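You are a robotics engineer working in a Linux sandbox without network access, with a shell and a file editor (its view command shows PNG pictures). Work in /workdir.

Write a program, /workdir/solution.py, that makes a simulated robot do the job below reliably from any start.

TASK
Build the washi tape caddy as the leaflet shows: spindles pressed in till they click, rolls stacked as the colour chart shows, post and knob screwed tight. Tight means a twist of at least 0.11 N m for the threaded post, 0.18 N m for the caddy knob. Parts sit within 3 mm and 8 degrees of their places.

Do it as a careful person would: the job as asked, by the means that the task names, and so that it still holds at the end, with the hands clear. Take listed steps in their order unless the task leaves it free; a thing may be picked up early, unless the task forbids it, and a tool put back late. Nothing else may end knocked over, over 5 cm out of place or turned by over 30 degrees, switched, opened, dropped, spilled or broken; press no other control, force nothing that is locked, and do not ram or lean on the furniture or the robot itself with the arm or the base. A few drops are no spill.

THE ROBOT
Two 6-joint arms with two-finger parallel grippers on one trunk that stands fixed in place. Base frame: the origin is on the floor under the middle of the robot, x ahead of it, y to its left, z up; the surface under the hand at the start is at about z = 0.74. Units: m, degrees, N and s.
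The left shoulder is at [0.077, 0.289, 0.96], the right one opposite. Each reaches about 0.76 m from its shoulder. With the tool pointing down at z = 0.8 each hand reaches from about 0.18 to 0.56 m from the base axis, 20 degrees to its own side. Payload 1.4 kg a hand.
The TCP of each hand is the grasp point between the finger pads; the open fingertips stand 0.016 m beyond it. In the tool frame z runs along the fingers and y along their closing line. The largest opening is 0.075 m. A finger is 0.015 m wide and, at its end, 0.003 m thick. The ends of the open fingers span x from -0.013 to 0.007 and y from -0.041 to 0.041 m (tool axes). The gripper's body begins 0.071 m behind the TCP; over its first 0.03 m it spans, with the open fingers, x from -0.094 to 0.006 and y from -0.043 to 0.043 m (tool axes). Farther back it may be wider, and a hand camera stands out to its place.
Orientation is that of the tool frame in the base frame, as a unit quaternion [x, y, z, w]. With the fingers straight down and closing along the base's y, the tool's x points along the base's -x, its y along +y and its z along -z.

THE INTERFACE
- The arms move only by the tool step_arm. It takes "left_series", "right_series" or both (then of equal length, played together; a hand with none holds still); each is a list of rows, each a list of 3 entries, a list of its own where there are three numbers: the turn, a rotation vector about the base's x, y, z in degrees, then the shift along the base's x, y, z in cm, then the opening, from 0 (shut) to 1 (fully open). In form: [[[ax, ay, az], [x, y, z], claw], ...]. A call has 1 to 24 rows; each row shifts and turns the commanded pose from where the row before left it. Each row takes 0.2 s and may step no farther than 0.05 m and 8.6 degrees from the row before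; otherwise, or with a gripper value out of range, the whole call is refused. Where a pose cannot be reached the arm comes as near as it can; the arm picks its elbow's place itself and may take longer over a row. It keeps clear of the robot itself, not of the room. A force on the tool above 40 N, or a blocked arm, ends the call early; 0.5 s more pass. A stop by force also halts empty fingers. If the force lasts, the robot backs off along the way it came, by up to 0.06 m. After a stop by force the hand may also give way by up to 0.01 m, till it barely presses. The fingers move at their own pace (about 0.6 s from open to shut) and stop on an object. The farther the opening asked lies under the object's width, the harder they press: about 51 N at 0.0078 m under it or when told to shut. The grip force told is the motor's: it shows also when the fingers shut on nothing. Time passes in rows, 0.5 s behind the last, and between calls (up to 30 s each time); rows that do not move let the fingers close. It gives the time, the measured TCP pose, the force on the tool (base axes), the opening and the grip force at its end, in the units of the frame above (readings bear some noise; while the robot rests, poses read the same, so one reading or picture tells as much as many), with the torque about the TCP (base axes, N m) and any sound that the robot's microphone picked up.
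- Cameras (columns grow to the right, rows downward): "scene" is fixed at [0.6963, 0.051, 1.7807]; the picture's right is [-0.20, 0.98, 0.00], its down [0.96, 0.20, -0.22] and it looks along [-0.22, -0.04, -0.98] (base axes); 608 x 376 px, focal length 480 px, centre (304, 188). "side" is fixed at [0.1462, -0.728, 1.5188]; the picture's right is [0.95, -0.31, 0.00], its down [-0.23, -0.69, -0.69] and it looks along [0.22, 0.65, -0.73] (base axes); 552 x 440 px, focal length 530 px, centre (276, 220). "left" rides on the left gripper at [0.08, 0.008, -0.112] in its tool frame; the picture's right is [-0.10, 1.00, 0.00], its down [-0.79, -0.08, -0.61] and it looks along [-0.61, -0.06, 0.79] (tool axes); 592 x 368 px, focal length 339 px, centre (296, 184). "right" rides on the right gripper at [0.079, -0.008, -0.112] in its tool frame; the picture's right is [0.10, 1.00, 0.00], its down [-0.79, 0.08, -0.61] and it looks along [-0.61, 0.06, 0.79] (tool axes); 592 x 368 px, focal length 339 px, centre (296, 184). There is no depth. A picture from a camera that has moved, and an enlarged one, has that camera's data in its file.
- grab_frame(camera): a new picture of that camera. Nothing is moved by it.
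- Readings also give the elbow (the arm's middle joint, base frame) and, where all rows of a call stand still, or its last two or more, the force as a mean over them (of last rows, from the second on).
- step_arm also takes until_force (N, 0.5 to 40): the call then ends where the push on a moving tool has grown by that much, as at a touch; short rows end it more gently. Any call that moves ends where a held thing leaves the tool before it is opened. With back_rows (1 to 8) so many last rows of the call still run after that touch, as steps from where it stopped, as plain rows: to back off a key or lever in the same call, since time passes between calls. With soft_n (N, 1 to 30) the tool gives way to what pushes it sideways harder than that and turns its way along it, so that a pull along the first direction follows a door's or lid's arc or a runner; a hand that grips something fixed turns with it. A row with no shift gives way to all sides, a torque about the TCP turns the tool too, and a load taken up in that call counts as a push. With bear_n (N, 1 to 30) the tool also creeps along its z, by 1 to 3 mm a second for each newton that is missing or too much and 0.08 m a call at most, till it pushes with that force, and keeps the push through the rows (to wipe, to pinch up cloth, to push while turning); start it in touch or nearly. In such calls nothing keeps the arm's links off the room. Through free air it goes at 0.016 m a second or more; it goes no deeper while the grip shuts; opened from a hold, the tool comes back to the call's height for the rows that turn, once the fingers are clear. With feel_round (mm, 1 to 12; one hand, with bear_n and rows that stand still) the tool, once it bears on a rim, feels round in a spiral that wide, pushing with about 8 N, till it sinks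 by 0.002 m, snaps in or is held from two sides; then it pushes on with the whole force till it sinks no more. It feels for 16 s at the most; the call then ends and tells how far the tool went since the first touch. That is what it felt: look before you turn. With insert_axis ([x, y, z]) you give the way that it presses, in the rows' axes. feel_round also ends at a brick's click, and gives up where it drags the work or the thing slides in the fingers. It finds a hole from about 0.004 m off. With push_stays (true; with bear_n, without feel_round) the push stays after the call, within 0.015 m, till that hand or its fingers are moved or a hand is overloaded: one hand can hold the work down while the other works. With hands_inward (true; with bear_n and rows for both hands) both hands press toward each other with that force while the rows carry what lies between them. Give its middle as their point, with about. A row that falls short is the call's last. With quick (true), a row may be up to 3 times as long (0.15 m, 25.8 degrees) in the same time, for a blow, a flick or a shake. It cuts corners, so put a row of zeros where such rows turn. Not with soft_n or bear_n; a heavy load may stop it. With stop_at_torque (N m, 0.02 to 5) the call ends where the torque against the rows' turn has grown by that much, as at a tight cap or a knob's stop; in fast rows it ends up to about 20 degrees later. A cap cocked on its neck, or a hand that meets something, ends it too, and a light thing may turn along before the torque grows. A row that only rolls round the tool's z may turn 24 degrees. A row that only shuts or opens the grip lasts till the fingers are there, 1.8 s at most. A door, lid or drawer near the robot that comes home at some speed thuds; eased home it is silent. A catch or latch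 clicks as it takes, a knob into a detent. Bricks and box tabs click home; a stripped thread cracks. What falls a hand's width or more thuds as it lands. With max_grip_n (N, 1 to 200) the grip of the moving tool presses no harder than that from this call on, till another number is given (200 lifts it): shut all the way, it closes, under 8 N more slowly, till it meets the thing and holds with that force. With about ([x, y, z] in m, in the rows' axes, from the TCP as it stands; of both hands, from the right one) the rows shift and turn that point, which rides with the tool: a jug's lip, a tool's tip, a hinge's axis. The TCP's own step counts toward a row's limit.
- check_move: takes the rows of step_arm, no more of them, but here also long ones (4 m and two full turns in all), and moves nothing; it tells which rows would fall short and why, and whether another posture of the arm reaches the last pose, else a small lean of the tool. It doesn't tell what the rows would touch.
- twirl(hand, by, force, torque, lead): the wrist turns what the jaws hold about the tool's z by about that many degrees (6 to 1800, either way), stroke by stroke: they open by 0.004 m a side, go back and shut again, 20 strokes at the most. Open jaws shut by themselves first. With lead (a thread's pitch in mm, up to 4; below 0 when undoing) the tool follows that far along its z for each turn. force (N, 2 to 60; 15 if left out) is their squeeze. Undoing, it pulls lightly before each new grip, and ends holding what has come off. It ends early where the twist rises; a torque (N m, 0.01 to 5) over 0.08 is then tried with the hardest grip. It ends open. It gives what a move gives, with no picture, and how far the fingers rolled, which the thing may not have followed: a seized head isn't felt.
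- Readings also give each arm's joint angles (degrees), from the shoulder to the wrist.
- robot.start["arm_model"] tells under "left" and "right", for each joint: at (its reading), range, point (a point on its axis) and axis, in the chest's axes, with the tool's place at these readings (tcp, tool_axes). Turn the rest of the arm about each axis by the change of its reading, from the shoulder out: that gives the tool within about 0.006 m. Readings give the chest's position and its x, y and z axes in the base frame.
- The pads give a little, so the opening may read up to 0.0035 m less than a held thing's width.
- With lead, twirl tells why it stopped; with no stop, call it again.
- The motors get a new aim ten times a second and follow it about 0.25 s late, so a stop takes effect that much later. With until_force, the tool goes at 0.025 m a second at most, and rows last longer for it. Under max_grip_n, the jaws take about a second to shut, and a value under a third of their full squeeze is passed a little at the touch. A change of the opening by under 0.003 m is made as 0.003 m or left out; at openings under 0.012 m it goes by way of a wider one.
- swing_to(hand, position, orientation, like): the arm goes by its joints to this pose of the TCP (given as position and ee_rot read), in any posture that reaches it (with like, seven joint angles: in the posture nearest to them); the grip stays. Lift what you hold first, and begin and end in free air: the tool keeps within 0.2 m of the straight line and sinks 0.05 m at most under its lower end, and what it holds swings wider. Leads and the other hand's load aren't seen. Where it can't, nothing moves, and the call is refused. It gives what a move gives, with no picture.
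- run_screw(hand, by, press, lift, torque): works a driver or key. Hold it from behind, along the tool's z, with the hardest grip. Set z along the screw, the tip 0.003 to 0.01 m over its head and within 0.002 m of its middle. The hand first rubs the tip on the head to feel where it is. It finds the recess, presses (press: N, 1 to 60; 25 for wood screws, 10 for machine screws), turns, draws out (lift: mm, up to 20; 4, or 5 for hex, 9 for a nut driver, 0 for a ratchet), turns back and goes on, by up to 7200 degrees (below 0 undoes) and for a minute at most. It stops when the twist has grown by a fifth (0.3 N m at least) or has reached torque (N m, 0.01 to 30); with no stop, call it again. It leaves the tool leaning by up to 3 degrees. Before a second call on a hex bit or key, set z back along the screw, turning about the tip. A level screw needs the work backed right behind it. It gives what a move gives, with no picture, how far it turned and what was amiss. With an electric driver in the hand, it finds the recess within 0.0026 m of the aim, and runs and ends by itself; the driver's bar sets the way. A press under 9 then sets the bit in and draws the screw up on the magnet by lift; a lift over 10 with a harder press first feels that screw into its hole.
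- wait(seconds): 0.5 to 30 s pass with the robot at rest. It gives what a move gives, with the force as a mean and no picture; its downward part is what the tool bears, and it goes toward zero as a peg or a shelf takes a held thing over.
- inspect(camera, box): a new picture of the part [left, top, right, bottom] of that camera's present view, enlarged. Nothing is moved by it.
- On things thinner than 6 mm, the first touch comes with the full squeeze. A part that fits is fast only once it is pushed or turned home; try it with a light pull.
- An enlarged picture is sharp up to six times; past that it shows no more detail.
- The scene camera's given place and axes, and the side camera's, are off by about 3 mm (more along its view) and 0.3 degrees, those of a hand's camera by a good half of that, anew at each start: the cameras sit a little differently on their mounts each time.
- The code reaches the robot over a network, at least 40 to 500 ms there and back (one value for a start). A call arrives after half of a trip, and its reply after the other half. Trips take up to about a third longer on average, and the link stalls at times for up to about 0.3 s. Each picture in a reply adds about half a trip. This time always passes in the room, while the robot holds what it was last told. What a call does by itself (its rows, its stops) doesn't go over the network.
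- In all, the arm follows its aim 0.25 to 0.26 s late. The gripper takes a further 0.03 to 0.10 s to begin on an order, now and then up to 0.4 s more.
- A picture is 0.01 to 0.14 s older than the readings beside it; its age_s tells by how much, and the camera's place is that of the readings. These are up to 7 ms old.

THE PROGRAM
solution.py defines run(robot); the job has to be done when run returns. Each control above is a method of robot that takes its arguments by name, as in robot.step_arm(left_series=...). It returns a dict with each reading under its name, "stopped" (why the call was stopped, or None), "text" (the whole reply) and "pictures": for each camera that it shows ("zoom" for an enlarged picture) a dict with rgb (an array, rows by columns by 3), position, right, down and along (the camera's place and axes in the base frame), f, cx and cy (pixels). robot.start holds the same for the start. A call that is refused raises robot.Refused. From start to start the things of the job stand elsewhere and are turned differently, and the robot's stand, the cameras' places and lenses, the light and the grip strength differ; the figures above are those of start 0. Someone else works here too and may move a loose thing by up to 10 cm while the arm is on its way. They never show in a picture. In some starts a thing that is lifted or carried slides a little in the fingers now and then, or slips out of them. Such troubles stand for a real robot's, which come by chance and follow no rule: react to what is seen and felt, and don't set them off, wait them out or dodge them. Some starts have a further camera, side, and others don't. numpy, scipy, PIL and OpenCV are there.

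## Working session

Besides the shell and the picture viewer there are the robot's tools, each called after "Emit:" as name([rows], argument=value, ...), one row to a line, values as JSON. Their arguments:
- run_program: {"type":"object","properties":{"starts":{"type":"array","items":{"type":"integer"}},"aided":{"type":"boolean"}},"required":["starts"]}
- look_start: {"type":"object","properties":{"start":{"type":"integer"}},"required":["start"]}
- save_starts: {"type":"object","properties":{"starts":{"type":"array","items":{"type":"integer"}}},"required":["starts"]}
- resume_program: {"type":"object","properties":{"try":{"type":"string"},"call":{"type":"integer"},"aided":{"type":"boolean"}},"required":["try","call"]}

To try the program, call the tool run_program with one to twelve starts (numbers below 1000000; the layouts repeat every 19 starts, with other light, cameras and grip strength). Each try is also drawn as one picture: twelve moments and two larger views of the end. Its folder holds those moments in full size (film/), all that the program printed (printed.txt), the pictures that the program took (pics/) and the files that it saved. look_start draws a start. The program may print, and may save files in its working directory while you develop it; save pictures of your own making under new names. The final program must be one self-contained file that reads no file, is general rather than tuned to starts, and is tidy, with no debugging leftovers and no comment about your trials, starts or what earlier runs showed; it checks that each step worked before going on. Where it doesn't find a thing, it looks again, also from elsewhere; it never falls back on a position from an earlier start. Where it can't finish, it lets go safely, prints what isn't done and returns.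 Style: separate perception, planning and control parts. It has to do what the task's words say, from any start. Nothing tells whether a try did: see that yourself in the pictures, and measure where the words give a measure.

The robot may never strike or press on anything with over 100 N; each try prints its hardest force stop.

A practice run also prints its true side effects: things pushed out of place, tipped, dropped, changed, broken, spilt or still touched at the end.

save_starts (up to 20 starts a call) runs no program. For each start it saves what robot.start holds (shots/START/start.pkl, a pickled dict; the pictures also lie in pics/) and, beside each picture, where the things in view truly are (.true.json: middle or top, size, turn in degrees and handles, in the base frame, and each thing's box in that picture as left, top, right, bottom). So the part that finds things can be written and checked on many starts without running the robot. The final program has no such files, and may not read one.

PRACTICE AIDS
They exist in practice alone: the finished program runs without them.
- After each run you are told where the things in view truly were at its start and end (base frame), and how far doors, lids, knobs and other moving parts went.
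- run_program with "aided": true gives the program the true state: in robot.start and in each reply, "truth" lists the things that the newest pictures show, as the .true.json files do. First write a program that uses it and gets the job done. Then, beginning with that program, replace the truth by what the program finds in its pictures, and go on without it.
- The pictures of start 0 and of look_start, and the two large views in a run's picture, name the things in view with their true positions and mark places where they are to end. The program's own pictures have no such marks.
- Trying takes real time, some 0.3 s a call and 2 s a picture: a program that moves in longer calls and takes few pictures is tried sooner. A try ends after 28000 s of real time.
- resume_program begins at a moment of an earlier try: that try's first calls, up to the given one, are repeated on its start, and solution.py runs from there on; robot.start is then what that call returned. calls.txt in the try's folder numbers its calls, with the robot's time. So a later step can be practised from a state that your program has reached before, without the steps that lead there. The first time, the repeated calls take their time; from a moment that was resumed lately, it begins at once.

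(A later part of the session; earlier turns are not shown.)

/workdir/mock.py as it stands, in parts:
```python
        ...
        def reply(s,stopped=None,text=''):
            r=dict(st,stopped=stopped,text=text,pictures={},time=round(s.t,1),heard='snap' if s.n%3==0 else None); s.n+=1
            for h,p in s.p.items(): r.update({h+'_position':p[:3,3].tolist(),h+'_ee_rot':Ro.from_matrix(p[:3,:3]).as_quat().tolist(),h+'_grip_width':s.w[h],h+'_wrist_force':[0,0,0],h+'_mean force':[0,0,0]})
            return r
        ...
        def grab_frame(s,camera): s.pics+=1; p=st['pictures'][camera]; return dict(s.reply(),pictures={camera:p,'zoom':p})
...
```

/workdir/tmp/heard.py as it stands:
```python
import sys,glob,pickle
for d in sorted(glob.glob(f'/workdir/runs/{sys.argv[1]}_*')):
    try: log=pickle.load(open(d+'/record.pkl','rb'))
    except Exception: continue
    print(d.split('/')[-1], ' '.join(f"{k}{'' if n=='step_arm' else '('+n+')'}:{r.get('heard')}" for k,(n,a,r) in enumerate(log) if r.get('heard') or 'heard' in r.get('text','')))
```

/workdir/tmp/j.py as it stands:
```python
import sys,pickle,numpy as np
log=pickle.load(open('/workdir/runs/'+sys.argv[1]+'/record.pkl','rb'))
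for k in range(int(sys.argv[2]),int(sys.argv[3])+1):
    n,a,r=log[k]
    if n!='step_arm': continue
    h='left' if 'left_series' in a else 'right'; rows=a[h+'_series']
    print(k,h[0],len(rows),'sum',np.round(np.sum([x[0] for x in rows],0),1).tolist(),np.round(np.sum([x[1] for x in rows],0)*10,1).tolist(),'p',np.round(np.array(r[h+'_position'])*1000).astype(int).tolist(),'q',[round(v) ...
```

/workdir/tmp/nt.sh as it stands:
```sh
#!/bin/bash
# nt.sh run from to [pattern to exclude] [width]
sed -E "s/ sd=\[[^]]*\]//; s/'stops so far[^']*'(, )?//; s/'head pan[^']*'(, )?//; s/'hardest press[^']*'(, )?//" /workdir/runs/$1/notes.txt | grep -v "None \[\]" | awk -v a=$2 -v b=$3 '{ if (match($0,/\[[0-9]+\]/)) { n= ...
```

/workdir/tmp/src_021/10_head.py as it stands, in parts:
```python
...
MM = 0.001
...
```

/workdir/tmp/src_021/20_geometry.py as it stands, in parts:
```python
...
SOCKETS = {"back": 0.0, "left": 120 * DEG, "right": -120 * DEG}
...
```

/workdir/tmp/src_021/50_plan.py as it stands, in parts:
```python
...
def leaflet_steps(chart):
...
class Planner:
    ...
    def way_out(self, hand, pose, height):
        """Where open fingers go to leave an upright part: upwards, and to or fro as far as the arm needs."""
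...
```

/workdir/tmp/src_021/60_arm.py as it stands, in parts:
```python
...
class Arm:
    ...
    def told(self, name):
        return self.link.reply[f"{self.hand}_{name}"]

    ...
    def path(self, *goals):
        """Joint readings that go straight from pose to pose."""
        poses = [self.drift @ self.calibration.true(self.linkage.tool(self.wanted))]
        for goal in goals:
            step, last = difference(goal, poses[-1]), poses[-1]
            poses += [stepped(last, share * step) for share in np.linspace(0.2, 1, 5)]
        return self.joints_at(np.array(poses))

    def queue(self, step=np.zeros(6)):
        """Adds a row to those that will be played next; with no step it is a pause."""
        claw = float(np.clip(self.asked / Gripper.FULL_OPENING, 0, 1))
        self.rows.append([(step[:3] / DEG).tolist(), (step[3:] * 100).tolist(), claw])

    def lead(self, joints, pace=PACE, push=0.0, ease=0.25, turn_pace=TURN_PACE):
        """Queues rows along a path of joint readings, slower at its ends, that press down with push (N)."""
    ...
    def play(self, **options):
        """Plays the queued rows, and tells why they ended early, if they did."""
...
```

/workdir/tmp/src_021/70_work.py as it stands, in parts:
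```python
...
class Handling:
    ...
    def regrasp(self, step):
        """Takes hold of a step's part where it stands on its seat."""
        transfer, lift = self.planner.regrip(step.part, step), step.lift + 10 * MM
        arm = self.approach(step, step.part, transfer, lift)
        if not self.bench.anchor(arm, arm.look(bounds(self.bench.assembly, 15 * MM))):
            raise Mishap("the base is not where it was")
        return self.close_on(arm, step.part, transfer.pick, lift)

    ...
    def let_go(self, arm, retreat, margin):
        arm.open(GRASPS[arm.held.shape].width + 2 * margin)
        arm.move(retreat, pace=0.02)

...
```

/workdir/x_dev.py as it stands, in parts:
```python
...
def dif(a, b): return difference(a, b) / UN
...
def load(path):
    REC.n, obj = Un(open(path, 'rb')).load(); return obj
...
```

```bash
cd /workdir; tmp/nt.sh 021_start75 478 520 zzz 220; cat tmp/w1.txt | tail -3; tail -3 tmp/w2.txt | cut -c1-300
```

```text
[478] anchor right sup=0.73/783 d=[-0.09 -0.1 -0.05 0.72 0.22 -0.15]
[478] held sup=0.85/236 d=[-0.02 0.18 0.28 0.15 -0.23 -0.42] near 10.7 10.57 0.1287
[478] peck 0 before [ -0.56 0.34 -0.04 2.15 1.3 -26.23] after [ 0. 0. 0. -0.6 -0.97 -6.26] aside [0. 0.] [0.2, -0.8, 1.1]
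[479] slid [ 0.29 0.06 0.03 0.14 -0.97 0.64] [-2.3, -0.9, 2.5]
[482] follow sup=0.63/1230 d=[-0. 0. -0.05 -0.07 0.05 -0.01]
[483] anchor right sup=0.67/843 d=[ 0.11 -0.01 -0.03 -0.06 -0.33 0.65]
[483] seated sup=0.88/228 d=[ -0.06 -0.34 0.2 0.09 -0.84 -10.67] [ 0.13 -0.84 -0.17]
[483] CKPT 16 cpu 242.3
[483] STEP plate 962.2
[485] pick plate right 0.8529 sup=0.93/124 d=[-0.2 -0.44 0.03 4.17 -1.5 -1.45]
[487] shut 0.0315 30.3 [ 0.05 0.13 -0.13 -0.15 -1.39 -0.4 ]
[489] follow sup=0.63/1351 d=[-0. -0. 0.06 -0.09 0.23 -0.01]
[489] place 0.8457 lean 20
[491] follow sup=0.58/1351 d=[-0. 0. 0.09 0.02 0.14 -0.01]
[492] anchor right sup=0.76/85 d=[-0.36 0.2 1.28 3.74 1.63 0.72]
[492] held sup=0.73/468 d=[0.06 0.26 0.05 0.05 0.18 1.38] wide 12.43 12.52 0.1251
[492] align [ -0.68 -0.34 0.78 4.75 3.88 -16.5 ]
[494] follow sup=0.60/1273 d=[-0. 0. 0.03 0.05 -0.12 -0.01]
[495] anchor right sup=0.65/76 d=[-0.05 -0.05 -0.17 -0.28 0.92 0.02]
[495] held sup=0.71/456 d=[-0.12 -0.18 -0.05 0.19 0. -0.1 ] wide 11.83 11.91 0.1068
[497] follow sup=0.61/1128 d=[-0. 0. -0.15 -0.04 0.08 -0.01]
[498] anchor right sup=0.47/113 d=[-0.06 0.02 -2.03 1.96 1.09 6.96]
[498] held sup=0.46/462 d=[ 0.43 0.22 0.16 0.88 0.15 -0.78] near 6.632 6.543 0.9206
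[498] peck 0 before [ 0.17 0.22 0.27 -2.26 -0.09 -1.47] after [ 0. 0. 0. -2.28 -0.33 -13.72] aside [0. 0.] [0.2, 0.3, 0.6]
[500] follow sup=0.60/1090 d=[-0. 0. 0.04 0. 0.04 -0.01]
[501] anchor right sup=0.46/97 d=[-0.57 -0.15 0.03 -0.42 -1.56 2. ]
[501] held sup=0.44/458 d=[-0.1 4.57 0.11 -0.37 -0.05 1.04] wide 0.2301 6.21 6.483
[501] peck 0 before [-0.39 -0.08 -2.32 2.28 0.33 9.22] after [ 0. 0. 0. -0.48 1.19 -1.4 ] aside [0. 0.] [1.6, 1.1, 4.5]
[503] follow sup=0.60/1096 d=[-0. 0. -0.18 -0.68 -0.24 -0.01]
[504] anchor right sup=0.46/118 d=[-0.07 -0.22 0.8 -1.48 0.41 1.85]
[504] held sup=0.44/478 d=[-0.09 1.42 0.05 0.82 0.06 -0.35] near 6.354 6.051 2.778
[504] peck 1 before [-0.49 -4.46 -0.16 0.48 -1.19 4.9 ] after [ 0. 0. 0. 3.18 0.7 -3.92] aside [-0. 0.] [1.0, 1.0, 6.1]
[505] slid [-0.15 -0.87 -0.23 3.19 1.23 1.81] [3.2, 1.4, 4.2]
[508] follow sup=0.60/1099 d=[-0. -0. -0.05 -0.1 -0.01 -0.01]
[509] anchor right sup=0.27/98 d=[ 0.28 0.39 -0.98 -4.56 3.81 1.34]
[509] seated sup=0.13/446 d=[ 0.06 0.23 -0.05 0.22 0.2 -9.93] [ 0.21 0.2 -1.93]
[509] MISHAP the plate is not seen to be home
[509] STEP plate 1000
[514] follow sup=0.36/1521 d=[ 0. -0. -0.14 1.67 1.79 -0. ]
[515] follow sup=0.49/1520 d=[ 0. -0. 0.57 2.18 2.69 0. ]
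[520] anchor left sup=0.52/1351 d=[-0.01 0.11 -0.11 1.11 -2.88 -0.79]
plate: the plate does not go on
021_start44 48 []
021_start48 47 []
021_start62 43 [(510, 'plate', [(np.float64(0.45), 183), (np.float64(0.76), 232)])]
black roll: the black roll is not where it was
021_start70 49 []
```

```bash
cd /workdir; cat src/50_plan.py
```

```text
# ======================================================================================
# PLANNING
# ======================================================================================

class Step:
    """One step of the leaflet: a part and its seat on the base.

    On its way down the part has to find a peg or a hole at each of the entries. They, and the
    height clear at which it is free of everything, are in MM above the seat. It finds them from
    as far aside as its play and as far turned as its swing, and then sinks past them by more
    than its bite. It counts as home where it is seen within the tolerance of its seat.
    """

    HOVER = 20 * MM
    PLAY = {POST: 1.2 * MM, SPINDLE: 1.2 * MM, ROLL: 4.5 * MM, PLATE: 1.6 * MM, KNOB: 1.2 * MM}
    TOLERANCE = {POST: 1.5 * MM, SPINDLE: 2.5 * MM, ROLL: 2.5 * MM, PLATE: 2.0 * MM, KNOB: 2.0 * MM}

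    def __init__(self, name, shape, seat, entries, clear=None, colour=None):
        self.name, self.shape, self.seat, self.colour = name, shape, frame(seat), colour
        self.entries, self.clear = np.array(entries) * MM, (clear or entries[0]) * MM
        self.lift, self.play, self.tolerance = self.clear + self.HOVER, self.PLAY[shape], self.TOLERANCE[shape]
        self.bite, self.swing = -0.5 * MM if shape is KNOB else 1.5 * MM, 1.5 * DEG * (shape is PLATE)
        self.part, self.fastened, self.failures = None, False, []


def leaflet_steps(chart):
    sockets = {stack: heading(angle) * SOCKET_RADIUS for stack, angle in SOCKETS.items()}
    steps = [Step("post", POST, np.zeros(3), [9.5])]
    steps += [Step(f"{stack} spindle", SPINDLE, socket, [10]) for stack, socket in sockets.items()]
    steps += [Step(f"{colour} roll", ROLL, socket + Z * level * ROLL_HEIGHT, [66 - 15 * level], 74 - 15 * level, colour)
              for stack, socket in sockets.items() for level, colour in enumerate(chart[stack])]
    return steps + [Step("plate", PLATE, Z * POST_HEIGHT, [16, 8]),
                    Step("knob", KNOB, Z * (POST_HEIGHT + PLATE.thickness), [8])]


def room(balls, obstacles):
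    """The least gap between the things about and each set of balls (x, y, z, radius).

    The surfaces that parts rest on count as a little farther: fingertips have to go near them.
    """
    flat = balls.reshape(-1, 4)
    gaps = np.minimum(flat[:, 2] - flat[:, 3] - TABLE_HEIGHT + 2 * MM, 0.03)
    for part in obstacles:
        near = np.flatnonzero(((flat[:, :3] - part.middle) ** 2).sum(1) < (part.shape.extent + 0.03 + flat[:, 3]) ** 2)
        if len(near):
            allowance = 2 * MM * (part.shape in (MAT, CHART, BASE)) - 6 * MM * (part.shape in (BENCH, LEAFLET))
            gaps[near] = np.minimum(gaps[near], part.gap(flat[near, :3]) - flat[near, 3] + allowance)
    return gaps.reshape(balls.shape[:-1]).min(-1)


def placed(poses, balls):
    """Balls in the tool's frame, at each of the tool's poses."""
    points = balls[:, :3] @ np.swapaxes(poses[..., :3, :3], -1, -2) + poses[..., None, :3, 3]
    return np.concatenate([points, np.broadcast_to(balls[:, 3:], points.shape[:-1] + (1,))], -1)


def bench_room(poses, balls):
    """The least gap between the robot's bench and some balls, at each of the tool's poses."""
    balls = placed(poses, balls)
    return (ROBOT_BENCH.gap(balls[..., :3]) - balls[..., 3]).min(-1)


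def raised(poses, height):
    return shifted(poses, Z * height)


def backed(poses, heights):
    """Where a hand is on its way down to some poses: above, or behind its fingers if they point under the robot's bench."""
    fingers = poses[..., :3, 2]
    slanting = (fingers[..., 0] < 0) & (ROBOT_BENCH.gap(poses[..., :3, 3]) < 0.11)
    way = Z + slanting[..., None] * fingers * [1, 1, 0] / np.minimum(fingers[..., 2:], -0.7)
    return shifted(poses, way * np.asarray(heights)[..., None])


def spins(angles):
    """Turns about z, as poses."""
    return np.array([frame(rotation=turn(Z * angle)) for angle in angles])


class Grasps:
    """The ways to hold a shape, as poses of the tool in the shape's frame.

    Each may be turned about the shape's axis by any of the turns, which changes nothing
    for the shape.
    """

    def __init__(self, shape, width, squeeze, points, pad, leans, floor=-100, turns=36, slides=(0,), push=0):
        """points: (x, z, cost) on the shape, which meet the fingers at the tool's z = pad; all in MM.

        The fingertips stay above the height floor of the shape. It may be let go short of its
        seat by any of the slides, and at its seat the hand must be able to press with push (N).
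        """
        self.width, self.squeeze, self.push, self.screws = width * MM, squeeze, push, shape in (POST, KNOB)
        self.turns, self.slides = spins(np.arange(turns) * 2 * np.pi / turns), np.array(slides) * MM
        tips = np.array([(-7, 0, 16), (5.5, 0, 16)]) * MM
        holds, costs = [], []
        for (x, z, cost), lean in itertools.product(points, leans):
            hold = frame(np.array([x, 0, z]) * MM, tool_turn(0, lean * DEG)) @ frame(np.array([1, 0, -pad]) * MM)
            hold = raised(hold, max(floor * MM - apply(hold, tips)[:, 2].min(), 0))
            if (shape.gap(apply(hold, Gripper.BULK[:, :3])) - Gripper.BULK[:, 3]).min() > 0:
                holds.append(frame(rotation=turn(Z * np.pi * (x < 0))) @ hold)
                costs.append(cost + abs(lean) / 100 + 0.6 * (push > 0 and abs(lean) > 50))
        self.holds, self.costs = np.array(holds), np.array(costs)


ALL_ROUND = [*range(-135, -24, 10), *range(0, 76, 5), *range(85, 136, 10)]
GRASPS = {
    ROLL: Grasps(ROLL, 40, 15, [(0, 9, 0), (0, 12.5, 0.6)], 9, range(-55, 56, 5), floor=2, slides=(0, 14, 28)),
    SPINDLE: Grasps(SPINDLE, 23, 45, [(0, 44, 0.1), (0, 54, 0.6), (0, 33, 0), (0, 22, 0.5)], 9, ALL_ROUND, push=22),
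    POST: Grasps(POST, 20, 45, [(0, 48, 0), (0, 34, 0.4)], 10, ALL_ROUND, push=10),
    KNOB: Grasps(KNOB, 32, 30, [(0, 22, 0)], 7, ALL_ROUND, push=10),
    PLATE: Grasps(PLATE, 32, 30, [(32, 4, 0), (-32, 4, 0), (43, 4, 0.4), (-43, 4, 0.4)], 10, range(-30, 56, 5),
                  floor=-2.5, turns=3),
}


class Stances:
    """The poses from which one arm can hold a part where it is, and what each costs."""

    LEAST_SLACK, LEAST_ROOM, EASY = 2.5 * DEG, 3 * MM, 2.5

    def __init__(self, calibration, part, obstacles, lift, margin, holds=None, turns=None, push=0, screens=()):
        """The hand comes down by lift, its fingers open by margin on each side of the part.

        Before it comes down, its camera should see the part past the screens.
        """
        grasps = GRASPS[part.shape]
        holds, turns = grasps.holds if holds is None else holds, grasps.turns if turns is None else turns
        self.poses = part.pose @ turns[None] @ holds[:, None]
        self.costs, self.surcharges = np.full(self.poses.shape[:2], np.inf), np.zeros(len(holds))
        usable = np.flatnonzero((abs(self.poses[..., 2, 1]) < 0.45) & (self.poses[..., 2, 2] < -0.2))
        poses = self.poses.reshape(-1, 4, 4)[usable]
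        stages = np.array([backed(poses, share * (lift - turns[usable % len(turns), 2, 3])) for share in (0, 0.5, 1)])
        postures = calibration.joints(stages)
        slack = calibration.slack(postures).min(0)
        if push:
            slack = np.minimum(slack, calibration.slack(postures[0] + calibration.linkage.wind_up(postures[0], push)))
        reached = slack > self.LEAST_SLACK
        usable, stages, postures, slack = usable[reached], stages[:, reached], postures[:, reached], slack[reached]
        if len(usable):
            obstacles = [other for other in obstacles if length(other.middle - part.middle) < 0.33 + other.shape.extent]
            gaps = self.gaps(calibration, stages, postures, Gripper.balls(grasps.width + 2 * margin), obstacles)
            cramped = np.minimum(1.5 * np.exp(-(gaps - self.LEAST_ROOM) / (2.5 * MM)), 1000)
            self.costs.flat[usable] = cramped + 3 * np.exp(-slack / (6 * DEG)) + (stages[0, :, 2, 1] / 0.3) ** 2
            for spot, screen in itertools.product(thinned(part.face, 5), screens):
                self.costs.flat[usable] += 0.6 * screen.hides(stages[-1, :, :3] @ Linkage.CAMERA, spot)
            self.costs += turns[:, 2, 3] / (10 * MM)

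    @staticmethod
    def gaps(calibration, stages, postures, balls, obstacles):
        """The least room for hand and wrist at each pose; near the robot's bench, also on the way down to it.

        They have to clear that bench both truly and by their readings, which the robot itself goes by.
        """
        distance, gaps = ROBOT_BENCH.gap(stages[0, :, :3, 3]).min(), []
        for poses, joints in zip(stages, postures):
            if not gaps or distance < 0.11:
                gaps += [room(placed(poses, balls), obstacles), room(calibration.links(joints)[:, -5:], obstacles) - 6 * MM]
            if distance < 0.25:
                gaps += [bench_room(tool, balls) - 6 * MM for tool in (poses, calibration.linkage.tool(joints))]
        return np.min(gaps, axis=0)

    @property
    def best(self):
        """For each hold, the cost of its best turn."""
        return self.costs.min(1) + self.surcharges

    def pose(self, hold):
        return self.poses[hold, self.costs[hold].argmin()]


class Transfer:
    """How one hand takes a part on: the tool's pose at the part, and what it all costs.

    stop is a pose on the mat where the part has to be laid down first, or None.
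    """

    def __init__(self, hand, pick, cost, stop=None):
        self.hand, self.pick, self.cost, self.stop = hand, pick, cost, stop


class Planner:
    """Chooses hands, grasps and ways among the things of a scene."""

    PICK_LIFT, PICK_MARGIN, PLACE_MARGIN = 45 * MM, 6 * MM, 3 * MM
    FAIR_COST, RELAY_COST, WORST_COST = 5.0, 1.5, 40.0
    SIDE_LIMIT = 0.63

    def __init__(self, scene, calibrations):
        self.scene, self.calibrations = scene, calibrations
        self.fixtures, self.lookouts, self.idlers, self.watchers = [ROBOT_BENCH], {}, {}, {}

    @property
    def base(self):
        return self.scene.the(BASE).pose

    def take_stock(self):
        """Notes what stays on the table for good."""
        self.fixtures = [ROBOT_BENCH, leaflet_behind(self.scene.the(MAT))]
        self.fixtures += [Part(POST_PIN, post.pose) for post in self.scene.all(POST)]
        self.fixtures += [Part(PLATE_RISER, plate.pose) for plate in self.scene.all(PLATE)]
        self.choose_lookouts()

    def choose_lookouts(self):
        """Notes where each arm waits and watches while the other works."""
        for hand, other in zip(HANDS, HANDS[::-1]):
            linkage = self.calibrations[hand].linkage
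            self.lookouts[hand] = joints = self.lookout(hand, self.base[:3, 3] + Z * 0.1)
            balls = np.r_[linkage.balls(joints), placed(linkage.tool(joints), Gripper.balls(0.05)[::3])]
            self.idlers[other] = Part(Cluster(balls + [0, 0, 0, 0.04]), np.eye(4))
            self.watchers[other] = (linkage.tool(joints) @ linkage.CAMERA)[:3]

    def obstacles(self, *but):
        return [part for part in self.scene.parts if part not in but] + self.fixtures

    # ---- Grasps

    def picks(self, hand, part, pose, holds=None):
        """The stances for taking a part up from a pose, or for laying it down there."""
        obstacles, part = self.obstacles(part), part.at(pose)
        screens = [other for other in obstacles if other.shape in (BENCH, POST, SPINDLE)
                   and other.middle[2] > part.middle[2] + 15 * MM and other.gap(part.middle[None])[0] < 0.12]
        return Stances(self.calibrations[hand], part, obstacles + [self.idlers[hand]],
                       self.PICK_LIFT, self.PICK_MARGIN, holds, screens=screens)

    def places(self, hand, part, step, holds=None):
        """The stances for putting a part on its seat."""
        grasps = GRASPS[part.shape]
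        releases = np.concatenate([raised(grasps.turns, slide) for slide in grasps.slides
                                   if slide == 0 or slide < step.entries[-1] - 7 * MM])
        stances = Stances(self.calibrations[hand], part.at(self.base @ step.seat), self.obstacles(part), step.lift,
                          self.PLACE_MARGIN, holds, releases, grasps.push)
        if grasps.screws:
            stances.surcharges = np.maximum(30 / ((stances.costs < Stances.EASY).sum(1) + 0.5) - 2, 0)
        return stances

    def release(self, hand, part, step, grip):
        """The part's pose for letting it go from a grip, and its cost.

        If may be, the other hand's camera has it in sight, and looks across the way that the hand's own does.
        """
        grasps, stances = GRASPS[part.shape], self.places(hand, part, step, inverse(grip)[None])
        cost, watcher = stances.best[0], self.watchers[hand]
        skin = apply(grip, part.shape.skin(12 * MM))
        for k, pose in enumerate(stances.poses[0]):
            if not grasps.screws and stances.costs[0, k] < self.WORST_COST:
                own, side = unit((np.array([pose[:3] @ Linkage.CAMERA, watcher]) - pose[:3, 3])[:, :2])
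                hidden = Gripper(pose, grasps.width).hides(apply(pose, skin), watcher).mean()
                stances.costs[0, k] += 1.5 * hidden + 0.8 * (own @ side) ** 2 * (part.shape is SPINDLE)
        note("place", stances.best[0], "lean", angle_between(stances.pose(0)[:3, 2], -Z) / DEG)
        return stances.pose(0) @ grip, cost

    def hold_costs(self, hand, step):
        """What each hold costs in itself; more if it is like one that has failed again at this step."""
        grasps = GRASPS[step.shape]
        leans = np.arccos(-grasps.holds[:, 2, 2])
        return grasps.costs + sum(2.5 * (abs(leans - np.arccos(-hold[2, 2])) < 12 * DEG) + 0.5
                                  for failed, hold in step.failures[1:] if failed == hand)

    def choose(self, parts, step):
        """The part that is easiest to bring to the step's seat, and its next move."""
        for relay in (False, True):
            part, transfer = min(((part, self.transfer(part, step, relay)) for part in parts), key=lambda pair: pair[1].cost)
            if transfer.cost < self.FAIR_COST:
                break
        return part, transfer

    def transfer(self, part, step, relay):
        """The next move of a part: to its seat, or with relay to a place from which it can get there."""
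        costs = {hand: self.hold_costs(hand, step) for hand in HANDS}
        picks = {hand: self.picks(hand, part, part.pose) for hand in HANDS}
        places = {hand: self.places(hand, part, step) for hand in HANDS}

        def cheapest(first, second):
            totals = {hand: first[hand].best + second[hand].best + costs[hand] for hand in HANDS}
            hand = min(HANDS, key=lambda hand: totals[hand].min())
            return Transfer(hand, first[hand].pose(totals[hand].argmin()), totals[hand].min())

        direct = best = cheapest(picks, places)
        least = sum(min((ends[hand].best + costs[hand]).min() for hand in HANDS) for ends in (picks, places))
        for stop in self.stops(part) if relay else ():
            between = {hand: self.picks(hand, part, stop) for hand in HANDS}
            there, onward = cheapest(picks, between), cheapest(between, places)
            cost = max(there.cost, onward.cost) + self.RELAY_COST
            if cost < best.cost and onward.cost < max(self.FAIR_COST, direct.cost / 2):
                best = Transfer(there.hand, there.pick, cost, stop)
            if best.cost < max(self.FAIR_COST, least):
                break
        return best

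    def regrip(self, part, step):
        """How to take hold of a part that stands on its seat but isn't home."""
        places = {hand: self.places(hand, part, step) for hand in HANDS}
        totals = {hand: places[hand].best + self.hold_costs(hand, step) for hand in HANDS}
        hand = min(HANDS, key=lambda hand: totals[hand].min())
        pick = places[hand].pose(totals[hand].argmin())
        hold = GRASPS[part.shape].holds[totals[hand].argmin()]
        return Transfer(hand, shifted(pick, part.pose[:3, 3] - (pick @ inverse(hold))[:3, 3]), totals[hand].min())

    def stroke(self, hand, part, hold, sweep):
        """The angles from its present pose through which a hand can turn an upright part clockwise, by up to sweep."""
        angles = np.arange(200, -161, -4) * DEG
        costs = Stances(self.calibrations[hand], part, self.obstacles(part), 12 * MM, self.PICK_MARGIN,
                        hold[None], spins(angles), GRASPS[part.shape].push).costs[0]
        near = (costs + abs(angles) / (20 * DEG)).argmin()
        blocked = np.r_[-1, np.flatnonzero(costs > min(max(Stances.EASY, costs[near] + 0.5), self.WORST_COST)), len(angles)]
        angles = angles[blocked[blocked <= near].max() + 1:blocked[blocked >= near].min()]
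        spare = max(len(angles) - int(sweep / (4 * DEG)), 0) // 2
        return angles[spare:len(angles) - spare]

    def landing(self, hand, part, grip, stops):
        """The tool's pose for laying a held part down at one of the stops, and that stop; None if there is none.

        Where the grip doesn't let the part lie flat, it is let go just above the stop, or leaning on one end.
        """
        for rise, tilt in ((0, 0), (8, 0), (0, 30), (0, 60), (0, 85), (20, 0), (35, 0), (50, 0)):
            options = []
            for stop in stops:
                foot = apply(stop, Z * part.shape.cylinders[:, 3].min())
                pose = twist(np.r_[np.cross(stop[:3, 2], Z) * tilt * DEG, Z * rise * MM], foot) @ stop
                options.append((self.picks(hand, part, pose, inverse(grip)[None]), stop))
                if options[-1][0].best[0] < Stances.EASY:
                    break
            options = [option for option in options if option[0].best[0] < self.WORST_COST]
            if options:
                stances, stop = min(options, key=lambda option: option[0].best[0])
                note("set down", part.name, stop[:3, 3], stances.best[0], rise, tilt)
                return stances.pose(0), stop
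        return None

    def stops(self, part):
        """Poses in which a part may be set down on the mat, the roomiest first."""
        mat, shape = self.scene.the(MAT), part.shape
        others = [other for other in self.obstacles(part) if other.shape not in (MAT, CHART)]
        spots = np.array([(x, y, mat.pose[2, 3] + 8 * MM)
                          for x in np.arange(0.27, 0.6, 0.015) for y in np.arange(-0.3, 0.301, 0.015)])
        gaps = np.min([other.gap(spots) for other in others], axis=0)
        rim = np.min(MAT.size[:2] / 2 - abs(apply(inverse(mat.pose), spots)[:, :2]), axis=1)
        merits = np.minimum(gaps - shape.extent, 0.03) - 0.1 * np.linalg.norm(spots[:, :2] - [0.4, 0], axis=1)
        merits[(gaps < 0.6 * shape.extent + 8 * MM) | (rim < 0.5 * shape.extent + 6 * MM)] = -np.inf
        lying = shape is SPINDLE or (shape is POST and part.axis[2] < 0.5)
        for _ in range(10):
            spot = spots[merits.argmax()]
            if np.isfinite(merits.max()):
                ways = (90, 12) if lying else (0, 4, 120) if shape is PLATE else (0,)
                for pose in resting_poses(shape, *ways):
                    pose = shifted(pose, np.r_[spot[:2], mat.pose[2, 3] - TopView.LEVEL])
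                    skin = apply(pose, shape.skin(6 * MM))
                    if min(other.gap(skin).min() for other in others) > 8 * MM:
                        yield pose
            merits[np.linalg.norm(spots - spot, axis=1) < 0.05] = -np.inf

    # ---- Ways

    def hover(self, part, pick, lift):
        """Where a hand stops over a pick to look at the part: farther out if the robot's bench would hide it."""
        poses = [shifted(backed(pick, lift), X * out * MM) for out in (0, 15, 30, 45)]
        return next((pose for pose in poses if exposure(part, pose[:3] @ Linkage.CAMERA, [ROBOT_BENCH]) > 0.7), poses[-1])

    def way_out(self, hand, pose, height):
        """Where open fingers go to leave an upright part: upwards, and to or fro as far as the arm needs."""
        calibration, back = self.calibrations[hand], np.cross(Z, pose[:3, 1])
        back *= np.sign(back @ (calibration.linkage.origin - pose[:3, 3]))
        poses = np.array([shifted(pose, height * (up * Z + share * back))
                          for up in (1, 0.6, 0.3) for share in (0, 0.25, -0.25, 0.5, -0.5, 0.8)])
        joints = calibration.joints(poses)
        gaps = np.minimum(*(bench_room(tool, Gripper.balls(0.055)) for tool in (poses, calibration.linkage.tool(joints))))
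        return poses[(np.minimum(calibration.slack(joints), Stances.LEAST_SLACK) + 10 * np.minimum(gaps, 6 * MM)).argmax()]

    def route(self, hand, start, goal, balls, obstacles):
        """Joint readings from start to goal: straight where there is room, else in an arch."""
        calibration, share = self.calibrations[hand], np.linspace(0, 1, 81)[:, None]
        linkage, routes = calibration.linkage, []
        low = np.minimum(linkage.LOWEST + 3 * DEG, np.minimum(start, goal))
        high = np.maximum(linkage.HIGHEST - 3 * DEG, np.maximum(start, goal))
        arches = [(rise, way) for rise in (6, 12, 19, 28, 40)
                  for way in ((0, -1, 0, 0.5, 0, 0), (0, -1.6, 1, 0.5, 0, 0), (0, 0, -1.6, 0.8, 0, 0))]
        for rise, way in [(0, np.zeros(6)), *arches]:
            eased = share * share * (3 - 2 * share)
            joints = start + eased * (goal - start) + np.sin(np.pi * share).clip(0) ** 0.8 * rise * DEG * np.array(way)
            joints = np.clip(joints, low, high)
            poses = calibration.stand @ linkage.tool(joints[::2] + calibration.offsets)
            gaps = np.min([room(placed(poses, balls), obstacles), room(calibration.links(joints[::2]), obstacles),
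                           bench_room(linkage.tool(joints[::2]), balls) + 12 * MM,
                           self.SIDE_LIMIT - abs(poses[:, 1, 3]), linkage.camera_gap(joints[::2]) + 22 * MM], axis=0)
            gone = np.r_[0, np.cumsum(np.linalg.norm(np.diff(poses[:, :3, 3], axis=0), axis=1))]
            needed = np.minimum(np.minimum(gaps[0] + 0.25 * gone, gaps[-1] + 0.25 * (gone[-1] - gone)), 27 * MM) - 2 * MM
            routes.append(((gaps - needed).min(), joints))
            note("  route", len(routes), routes[-1][0] / MM, gaps.min() / MM) if len(routes) == 16 and max(r[0] for r in routes) < 0 and not note("  TIGHT", max(r[0] for r in routes) / MM, gaps[0] / MM, gaps[-1] / MM) else None
            if routes[-1][0] >= 0:
                break
        return max(routes, key=lambda route: route[0])[1]

    # ---- Places to look from

    def parking(self, hand):
        """Joint readings at which the arm is out of the scene camera's way."""
        linkage = self.calibrations[hand].linkage
        yaw = 95 * DEG * np.sign(linkage.origin[1])
        return linkage.joints(frame(np.r_[(linkage.origin + 0.17 * heading(yaw))[:2], 1.0], tool_turn(yaw, 0)))

    def lookout(self, hand, target):
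        """Joint readings at which the hand's camera watches a place from the arm's own side."""
        calibration = self.calibrations[hand]
        side, poses = np.sign(calibration.linkage.origin[1]), []
        for x, z in itertools.product(np.arange(0.2, 0.52, 0.03), (1.0, 1.04)):
            eye = np.array([x, side * np.clip(side * target[1] + 0.48, 0.44, 0.55), z])
            sight = target - eye
            lean = angle_between(sight, -Z) - 30 * DEG
            rotation = tool_turn(bearing(sight), lean)
            poses.append(frame(eye - rotation @ calibration.camera[:3, 3], rotation))
        poses = np.array(poses)
        joints = calibration.joints(poses)
        merits = np.minimum(calibration.slack(joints), 12 * DEG) + 0.2 * poses[:, 0, 3]
        return joints[merits.argmax()]

    def overviews(self, hand, heights):
        """Joint readings at which the hand's camera looks down on the table, the tool's poses, and where it looks."""
        calibration = self.calibrations[hand]
        side = np.sign(calibration.linkage.origin[1])
        grid = itertools.product(np.arange(0.25, self.base[0, 3] + 0.04, 0.05), np.arange(-0.14, 0.43, 0.08), heights,
                                 np.arange(-150, 151, 30) * DEG, np.arange(-30, 51, 20) * DEG)
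        poses = np.array([frame((x, side * y, z), tool_turn(yaw, lean)) for x, y, z, yaw, lean in grid])
        joints = calibration.linkage.joints(poses)
        eyes, sights = poses[:, :3] @ np.r_[calibration.camera[:3, 3], 1], poses[:, :3, :3] @ [-0.4, 0, 0.92]
        hits = eyes + sights * (self.base[2, 3] - eyes[:, 2:]) / np.minimum(sights[:, 2:], -0.01)
        usable = (calibration.linkage.slack(joints) > 10 * DEG) & (sights[:, 2] < -0.3) & (eyes[:, 0] < self.base[0, 3] + 0.1)
        return joints[usable], poses[usable], hits[usable]

    def calibration_stances(self, hand, count):
        """Joint readings, as unlike as may be, at which the hand's camera sees the parts from above."""
        joints, _, hits = self.overviews(hand, (0.92, 0.96))
        joints = joints[(abs(hits[:, 0] - self.base[0, 3] + 0.05) < 0.15) & (abs(hits[:, 1] - self.base[1, 3]) < 0.3)]
        scaled = joints / [1, 0.7, 0.7, 0.7, 0.8, 1.4]
        chosen = [np.linalg.norm(scaled - scaled.mean(0), axis=1).argmin()]
        while len(chosen) < count:
            chosen.append(np.linalg.norm(scaled[:, None] - scaled[chosen], axis=2).min(1).argmax())
        return joints[chosen]

    def search_stances(self, hints):
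        """Hands and joint readings, one after the other, that show the most of what is not yet seen of the table.

        The places of the hints count most, and the mat, where the scene camera misses little, least.
        """
        spots = Search.grid(0.03)
        needs = np.where(self.scene.ground(spots) > TABLE_HEIGHT, 0.4, 1.0) * np.where(spots[:, 0] < 0.3, 2, 1)
        for hint in hints:
            needs += 12 * (np.linalg.norm(spots - hint, axis=1) < 0.07)
        stances, sights = [], []
        for hand in HANDS:
            joints, poses, _ = (thinned(values, 500) for values in self.overviews(hand, (0.96, 1.02)))
            for stance, pose in zip(joints, self.calibrations[hand].true(poses)):
                stances.append((hand, stance))
                sights.append(self.sight(pose @ self.calibrations[hand].camera, spots))
        while True:
            best = (np.array(sights) @ needs).argmax()
            needs = needs * (1 - 0.9 * sights[best])
            yield stances[best]

    def sight(self, camera, spots):
        """How well a hand's camera at a pose shows some spots, from 0 to 1. The fingers fill the picture's lower middle."""
        local = apply(inverse(camera), spots)
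        across, down = (local[:, :2] / np.maximum(local[:, 2:], 1e-3)).T
        free = (abs(across) < 0.72) & (down > -0.45) & (down < np.clip(1.2 * abs(across) - 0.5, -0.17, 0.1))
        free &= ~ROBOT_BENCH.hides(spots, camera[:3, 3])
        return free * np.interp(np.linalg.norm(local, axis=1), (0.42, 0.52), (1, 0))
```

```bash
cd /workdir; sleep 120; ls -la tmp/wit_*; tail -2 tmp/w2.txt | cut -c1-600; ps aux | grep wit.py | head -3; cat tmp/dumpseek.py; cat build.sh; cat x_3.py
```

```text
-rw-r--r-- 1 agent agent 2044189 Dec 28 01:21 tmp/wit_021_start39.pkl
-rw-r--r-- 1 agent agent 2551307 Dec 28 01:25 tmp/wit_021_start41.pkl
-rw-r--r-- 1 agent agent 2096641 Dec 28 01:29 tmp/wit_021_start42.pkl
-rw-r--r-- 1 agent agent 2221186 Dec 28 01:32 tmp/wit_021_start44.pkl
-rw-r--r-- 1 agent agent 2177637 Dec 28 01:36 tmp/wit_021_start48.pkl
-rw-r--r-- 1 agent agent 2274302 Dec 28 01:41 tmp/wit_021_start49.pkl
-rw-r--r-- 1 agent agent 2131257 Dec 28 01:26 tmp/wit_021_start55.pkl
-rw-r--r-- 1 agent agent 2136228 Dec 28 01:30 tmp/wit_021_start59.pkl
-rw-r--r-- 1 agent agent 1957349 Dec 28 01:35 tmp/wit_021_start62.pkl
-rw-r--r-- 1 agent agent 2692685 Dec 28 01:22 tmp/wit_021_start66.pkl
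-rw-r--r-- 1 agent agent 2276706 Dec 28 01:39 tmp/wit_021_start70.pkl
-rw-r--r-- 1 agent agent       0 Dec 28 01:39 tmp/wit_021_start75.txt
black roll: the black roll is not where it was
021_start70 49 []
agent    11148  0.0  0.0   4320  2684 ?        S    01:41   0:00 grep wit.py
"""replays a run and saves every see_held / see_seated / anchor / follow situation"""
import sys; sys.path.insert(0,'/workdir')
from replay import *
import copy
def program_of(folder):
    G={'__name__':'solution'}; exec(compile(open(folder+'/solution.py').read(),'solution','exec'),G); return G
def pack(G,b):
    if isinstance(b,G['Gripper']): return ('G',b.pose.copy(),b.opening)
    if isinstance(b.shape,G['Cluster']): return ('C',np.c_[b.shape.centres[:,0],b.shape.radii],b.pose.copy())
    return ('P',b.shape.name,b.pose.copy(),b.colour)
def packv(v): return (cv2.imencode('.png',np.ascontiguousarray(v.rgb))[1],v.focal,v.centre,v.pose.copy())
if __name__=='__main__':
  for folder in sys.argv[1:]:
    G=program_of(folder); out=[]; inner=G['seek_edges']
    def se(parts,views,pivot,doubt,grain,blockers,shifts,turns=(np.eye(4),),*a,**k):
        f=inner(parts,views,pivot,doubt,grain,blockers,shifts,turns,*a,**k); fr=sys._getframe(1); who=fr.f_code.co_name
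        if who in ('see_held','see_seated'):
            arm=fr.f_locals.get('arm')
            out.append(dict(n=G['REC'].n,who=who,parts=[pack(G,p) for p in parts],views=[packv(v) for v in views],pivot=pivot,doubt=doubt,grain=grain,blockers=[pack(G,b) for b in blockers],shifts=shifts,turns=turns,fit=(f.motion,f.support,f.seen),tool=arm.pose if arm else None))
        return f
    G['seek_edges']=se; G['which']=lambda r:-1
    play(G,folder); pickle.dump(out,open('tmp/seek_'+folder.split('/')[-1]+'.pkl','wb')); print(folder,len(out))
#!/bin/bash
# ./build.sh            final program (log lines stripped)
# ./build.sh x_3.py     program with the development harness
cd /workdir
if [ $# -gt 0 ]; then cat src/[0-9]*.py x_dev.py "$@" > solution.py
else cat src/[0-9]*.py | grep -Ev '^\s*(note|ckpt)\(' > solution.py; fi
class Finished(BaseException): pass
_recover = Job.recover
def recover(J, step):
    if LOG.getvalue().count('MISHAP') > 11: raise Finished
    import sys; _recover(J, step)
Job.recover = recover
_note = note
def note(*words):
    if words[0] == 'MISHAP' and not isinstance(words[1], Mishap): words += ('EXCEPTION', traceback.format_exc()[-700:])
    _note(*words)
def experiment(robot):
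    try: _run(robot)
    except Finished: print('aborted')
    finally: print('t', robot.log[-1][2].get('time'), 'exceptions', LOG.getvalue().count('EXCEPTION'))
```

```bash
cd /workdir; python tmp/heard.py 021 | cut -c1-420; tmp/nt.sh 021_start66 640 700 "anchor|follow" 200; tail -30 runs/021_start66/printed.txt; ls runs/021_start66
```

```text
021_start39 164:snap 203:snap 238:snap
021_start41 168:snap 200:snap 243:snap
021_start42 171:snap 201:snap 243:snap
021_start44 163:snap 185:snap 227:snap
021_start48 169:snap 210:snap 247:snap 500:pop 504:snap 633:pop 634:snap
021_start49 186:snap 222:snap 269:snap 546:pop 547:snap
021_start55 165:snap 190:snap 218:snap
021_start59 173:snap 199:snap 240:snap 344:pop 727:snap
021_start62 172:snap 202:snap 237:snap
021_start66 174:snap 235:snap 287:snap 669:pop 670:snap 673:pop
021_start70 185:snap 211:snap 237:snap
021_start75 166:snap 199:snap 252:snap
[641] follow sup=0.50/1280 d=[-0. 0. -0.09 0.16 0.2 0. ]
[641] seated sup=0.59/69 d=[-0. -0.22 0. -0.12 -0. -1.72] [-0.06 -0. 2.28]
[644] turned 99.6 of 104 False [ 0.12 0.89 0.59 -2.8 -0.39 -3.69] 0.0304 [-4.6, -5.1, 11.9] [0.3, -0.25, 0.02]
[646] follow sup=0.51/1277 d=[-0. 0. -0.02 -0.09 0.22 0.01]
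[646] seated sup=0.60/70 d=[-0.03 -0.22 0. -0.4 -0.06 -1.82] [-0.33 -0.07 2.18]
[649] turned 98.98 of 104 False [ 0.36 0.76 0.95 -2.91 -0.28 -3.95] 0.0304 [-5.0, -4.5, 10.7] [0.14, -0.03, 0.06]
[651] follow sup=0.49/1277 d=[-0. 0. -0.01 0.32 -0.07 0.01]
[651] seated sup=0.52/68 d=[-0.02 -0.13 0. -0.15 -0. -2.31] [-0.11 -0.01 1.69]
[654] turned 99.45 of 104 False [ 0.25 0.77 0.57 -1.87 -0.59 -4.39] 0.0304 [0.4, -0.6, 11.8] [0.32, -0.21, 0.06]
[656] follow sup=0.49/1273 d=[-0. 0. -0.23 0.02 0.23 0.01]
[656] seated sup=0.61/65 d=[-0.04 -0.22 0. -0.37 -0.03 -2.38] [-0.3 -0.04 1.62]
[659] turned 103.7 of 108 False [-0.04 0.93 0.35 -2.15 -0.53 -4.36] 0.0304 [-5.6, -4.9, 8.3] [0.22, -0.24, 0.09]
[661] follow sup=0.50/1272 d=[-0. 0. 0.1 0.1 0.04 0.01]
[661] seated sup=0.54/70 d=[-0.05 -0.23 0. -0.48 -0.06 -2.67] [-0.41 -0.08 1.33]
[664] turned 103.8 of 108 False [ 0.14 1.01 0.31 -2.56 -0.21 -3.91] 0.0304 [-5.1, -3.9, 9.8] [0.17, -0.22, 0.08]
[666] follow sup=0.50/1268 d=[-0. 0. 0.06 0.15 0.02 0.01]
[666] seated sup=0.62/73 d=[-0.11 -0.13 0. -0.38 -0.04 -2.87] [-0.35 -0.08 1.13]
 [669] stopped in row 10 (right hand): the torque grew by the amount asked; the commanded pose is now the measured one ['heard: pop', 'stopped in row 10 (right hand): the torque grew by the amount ask
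[669] turned 65.7 of 108 False [-0.08 0.38 -1.73 -1.53 0.44 -3.39] 0.0304 [2.9, 2.7, 3.0] [0.07, -0.03, -0.18]
 [670] None ['heard: snap']
[671] follow sup=0.53/1266 d=[-0. 0. 0.39 0.1 0.04 0. ]
[671] seated sup=0.86/30 d=[-0.01 -0.04 -0. -0.53 -0.2 -3.1 ] [-0.52 -0.21 0.9 ]
 [673] None ['heard: pop']
 [674] stopped in row 3 (right hand): the torque grew by the amount asked; the commanded pose is now the measured one ['stopped in row 3 (right hand): the torque grew by the amount asked; the commande
[674] turned 1.889 of 48 True [ 0.4 -0.53 -0.56 -0.34 3.57 -1.6 ] 0.0304 [-5.2, -3.4, 0.0] [0.1, -0.06, -0.03]
[677] follow sup=0.51/1269 d=[-0. 0. -0.14 0.13 0.14 0. ]
[678] anchor right sup=0.43/569 d=[-0.07 0.44 0.47 -1.32 2.88 0.52]
[678] seated sup=0.76/204 d=[ 0.09 -0.21 0.02 -0.67 0.03 -3.37] [-0.6 0.06 0.63]
[678] CKPT 18 cpu 271.7
left spindle: the left spindle is not seen to be home
The caddy is built.
t 1381.6 exceptions 0
calls 682 cpu 272
calls.txt
ck_0.pkl
ck_1.pkl
ck_10.pkl
ck_11.pkl
ck_12.pkl
ck_13.pkl
ck_14.pkl
ck_15.pkl
ck_16.pkl
ck_17.pkl
ck_18.pkl
ck_2.pkl
ck_3.pkl
ck_4.pkl
ck_5.pkl
ck_6.pkl
ck_7.pkl
ck_8.pkl
ck_9.pkl
film
film.png
notes.txt
pics
printed.txt
record.pkl
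solution.py
```

```bash
cd /workdir; ls runs/021_start66/film | head -30; tail -15 runs/021_start66/calls.txt | cut -c1-250; python tmp/j.py 021_start66 667 678 | cut -c1-330
```

```text
00_0s.png
01_67s.png
02_110s.png
03_158s.png
04_222s.png
05_317s.png
06_462s.png
07_646s.png
08_886s.png
09_1037s.png
10_1213s.png
11_1382s.png
668 1349.3 s step_arm
669 1353.2 s step_arm
670 1354.7 s step_arm
671 1354.9 s inspect
672 1358.4 s step_arm
673 1360.9 s step_arm
674 1362.2 s step_arm
675 1363.6 s step_arm
676 1365.1 s step_arm
677 1365.3 s inspect
678 1366.3 s inspect
679 1373.2 s step_arm
680 1374.7 s step_arm
681 1380.2 s step_arm
682 1381.6 s step_arm
667 r 15 sum [4.2, 5.7, 103.8] [7.9, -0.7, -1.8] p [450, -28, 865] q [34, 46, 65, 60, 76, -57] F [-4.8, -2.1, -1.1] w 0.0445 
668 r 4 sum [-1.5, 1.3, -0.0] [-4.6, -4.9, -9.8] p [448, -29, 862] q [34, 47, 64, 61, 76, -57] F [-1.6, -0.7, 11.3] w 0.0307 
669 r 14 sum [-6.4, -6.8, -103.5] [-9.6, 5.4, 1.7] p [442, -29, 864] q [37, 43, 71, 51, 96, 9] F [2.9, 2.7, 3.0] w 0.0304 stopped in row 10 (right hand): the torq
670 r 3 sum [0.3, -0.3, 0.4] [0.6, 2.9, -0.2] p [442, -28, 863] q [37, 44, 71, 51, 96, 8] F [-3.2, -4.4, 0.8] w 0.0445 
672 r 6 sum [1.6, 1.6, 36.7] [4.9, -0.5, 2.5] p [448, -28, 866] q [35, 44, 70, 52, 83, -28] F [3.6, 2.7, 0.4] w 0.0445 
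673 r 5 sum [-1.4, 2.0, -0.0] [-7.3, -5.0, -10.1] p [447, -28, 863] q [35, 44, 70, 52, 83, -28] F [-2.5, -2.9, 10.8] w 0.0304 
674 r 20 sum [-2.8, -2.9, -43.7] [-4.5, 1.8, 0.8] p [447, -26, 864] q [35, 43, 71, 51, 84, -26] F [-5.2, -3.4, 0.0] w 0.0304 stopped in row 3 (right hand): the torqu
675 r 3 sum [0.3, -0.4, 0.4] [0.7, 3.0, -0.2] p [448, -25, 864] q [36, 44, 70, 51, 84, -27] F [-4.4, -3.3, -0.5] w 0.0445 
676 r 4 sum [0.0, 0.1, 0.4] [1.4, 0.8, 39.3] p [448, -24, 900] q [36, 43, 64, 59, 84, -27] F [1.5, 1.0, -2.4] w 0.0445 
```

```bash
cd /workdir; cat x_6.py | head -40; cat x_dev.py; tail -2 tmp/w2.txt | cut -c1-600
```

```text
def experiment(robot):
    J = load('/workdir/runs/018_start40/ck_5.pkl'); B = J.bench; H = J.hands; P = B.planner
    step = leaflet_steps({k: [] for k in SOCKETS})[1]
    part = B.assembly[2]
    def tell(tag, arm, home):
        print(tag, dif(arm.pose, home), arm.told('wrist_force'), round(arm.opening, 4), B.link.reply.get('heard'))
    step.part = part
    arm = H.regrasp(step); home = arm.pose; tell('held', arm, home)
    for push in (5, 10, 15, 20, 25):
        arm.bear(home, push=push, pace=0.012); tell(f'push {push}', arm, home)
    arm.bear(home, pace=0.012); tell('eased', arm, home)
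    for axis, name in ((X, 'x'), (Y, 'y')):
        for angle in (3, 6, 0, -3, -6, 0):
            arm.bear(twist(np.r_[axis * angle * DEG, 0, 0, 0], part.pose[:3, 3]) @ home, pace=0.004, push=6); arm.queue(); arm.queue(); tell(f'tilt {name} {angle}', arm, home); arm.play(); tell('   rest', arm, home)
    for push in (10, 20):
        arm.bear(home, push=push, pace=0.012); tell(f'push {push}', arm, home)
    arm.bear(home, pace=0.012)
    for pull in (2, 4, 6, 9):
        arm.bear(home, push=-pull, pace=0.012); tell(f'pull {pull}', arm, home)
    arm.bear(home, pace=0.012); tell('back', arm, home)
    H.let_go(arm, P.way_out(arm.hand, home, 35 * MM), 6 * MM)
# ---------------- dev harness
import pickle, io, traceback, time, os, sys
np.set_printoptions(precision=2, suppress=True, linewidth=200)
SHAPES = {s.name: s for s in (MAT, CHART, BASE, RACK, PLATE, ROLL, POST, SPINDLE, KNOB, BENCH, LEAFLET)}
class Rec:
    def __init__(s, robot, first=0):
        s.robot, s.start, s.Refused, s.log, s.n = robot, robot.start, robot.Refused, [('start', {}, s.pack(robot.start))], first
    def pack(s, r):
        r = dict(r); r['pictures'] = {k: dict(p, rgb=cv2.imencode('.png', np.ascontiguousarray(p['rgb']), [cv2.IMWRITE_PNG_COMPRESSION, 1])[1]) for k, p in (r.get('pictures') or {}).items()}; return r
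    def __getattr__(s, name):
        def f(**a):
            s.n += 1; r = getattr(s.robot, name)(**a); s.log.append((name, a, s.pack(r)))
            extra = [l for l in r['text'].split('\n') if not l.startswith(('time', 'left_', 'right_', 'chest', 'left joints', 'right joints'))]
            if name not in ('grab_frame', 'inspect') and (extra or r['stopped']): LOG.write(f'   [{s.n}] {r["stopped"]} {extra}\n')
            return r
        return f
LOG = io.StringIO(); REC = None
def fmt(w):
    if isinstance(w, Fit): return f'sup={w.support:.2f}/{w.seen} d={dif(w.motion @ frame(apply(inverse(w.motion), w.pivot)), frame(apply(inverse(w.motion), w.pivot)))} sd={np.sqrt(np.diag(w.covariance)) / UN}'
    if isinstance(w, float): return f'{w:.4g}'
    return str(w)
UN = np.r_[[DEG] * 3, [MM] * 3]
def dif(a, b): return difference(a, b) / UN
def note(*words): LOG.write(f'[{REC.n if REC else 0}] ' + ' '.join(map(fmt, words)) + '\n')
class Pk(pickle.Pickler):
    def persistent_id(s, o):
        if isinstance(o, Rec): return 'robot'
        if isinstance(o, Shape) and SHAPES.get(o.name) is o: return o.name
    def reducer_override(s, o):
        if isinstance(o, type) and globals().get(o.__name__) is o and o.__module__ == Pk.__module__: return eval, (f'__import__("builtins").DEVG["{o.__name__}"]',)
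        return NotImplemented
class Un(pickle.Unpickler):
    def persistent_load(s, i): return REC if i == 'robot' else SHAPES[i]
import builtins; builtins.DEVG = globals()
def ckpt(obj, name):
    if getattr(REC.robot, 'replay', False) is not True:
        Pk(open(f'ck_{name}.pkl', 'wb')).dump((REC.n, obj))
    note('CKPT', name, 'cpu', time.process_time())
def load(path):
    REC.n, obj = Un(open(path, 'rb')).load(); return obj
_run = run
def run(robot):
    global REC
    REC = Rec(robot)
    try: experiment(REC)
    except Exception: print(traceback.format_exc()[-900:])
    finally:
        if getattr(robot, 'replay', False) is not True:
            pickle.dump(REC.log, open('record.pkl', 'wb')); open('notes.txt', 'w').write(LOG.getvalue())
        print('calls', REC.n, 'cpu', round(time.process_time()))
black roll: the black roll is not where it was
021_start70 49 []
```

```bash
cd /workdir; cat > x_7.py <<'EOF'
def experiment(robot):
    J = load('/workdir/runs/021_start66/ck_18.pkl'); B = J.bench; H = J.hands; P = B.planner
    def truth(r):
        for t in r.get('truth', []):
            if any(w in t['name'] for w in ('spindle', 'plate', 'knob', 'post')): print('   ', t)
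    truth(robot.start)
    for cam in ('left', 'right', 'scene'):
        r = robot.grab_frame(camera=cam); print(cam); truth(r)
    step = leaflet_steps({k: [] for k in SOCKETS})[-1]
    step.part = B.assembly[-1]
    def tell(tag, arm, home):
        print(tag, dif(arm.pose, home), arm.told('wrist_force'), round(arm.opening, 4), B.link.reply.get('heard'))
    arm = H.regrasp(step); home = arm.pose; tell('held', arm, home)
    for push in (5, 10, 15, 20, 0):
        arm.lead(arm.path(home), 0.012, push); arm.queue(); arm.queue(); arm.queue(); arm.play(); tell(f'push {push}', arm, home)
    H.let_go(arm, P.way_out(arm.hand, home, 35 * MM), 6 * MM)
    for cam in ('left', 'right', 'scene'):
        r = robot.grab_frame(camera=cam); print(cam); truth(r)
EOF
./build.sh x_7.py
```

```text
(no output)
```

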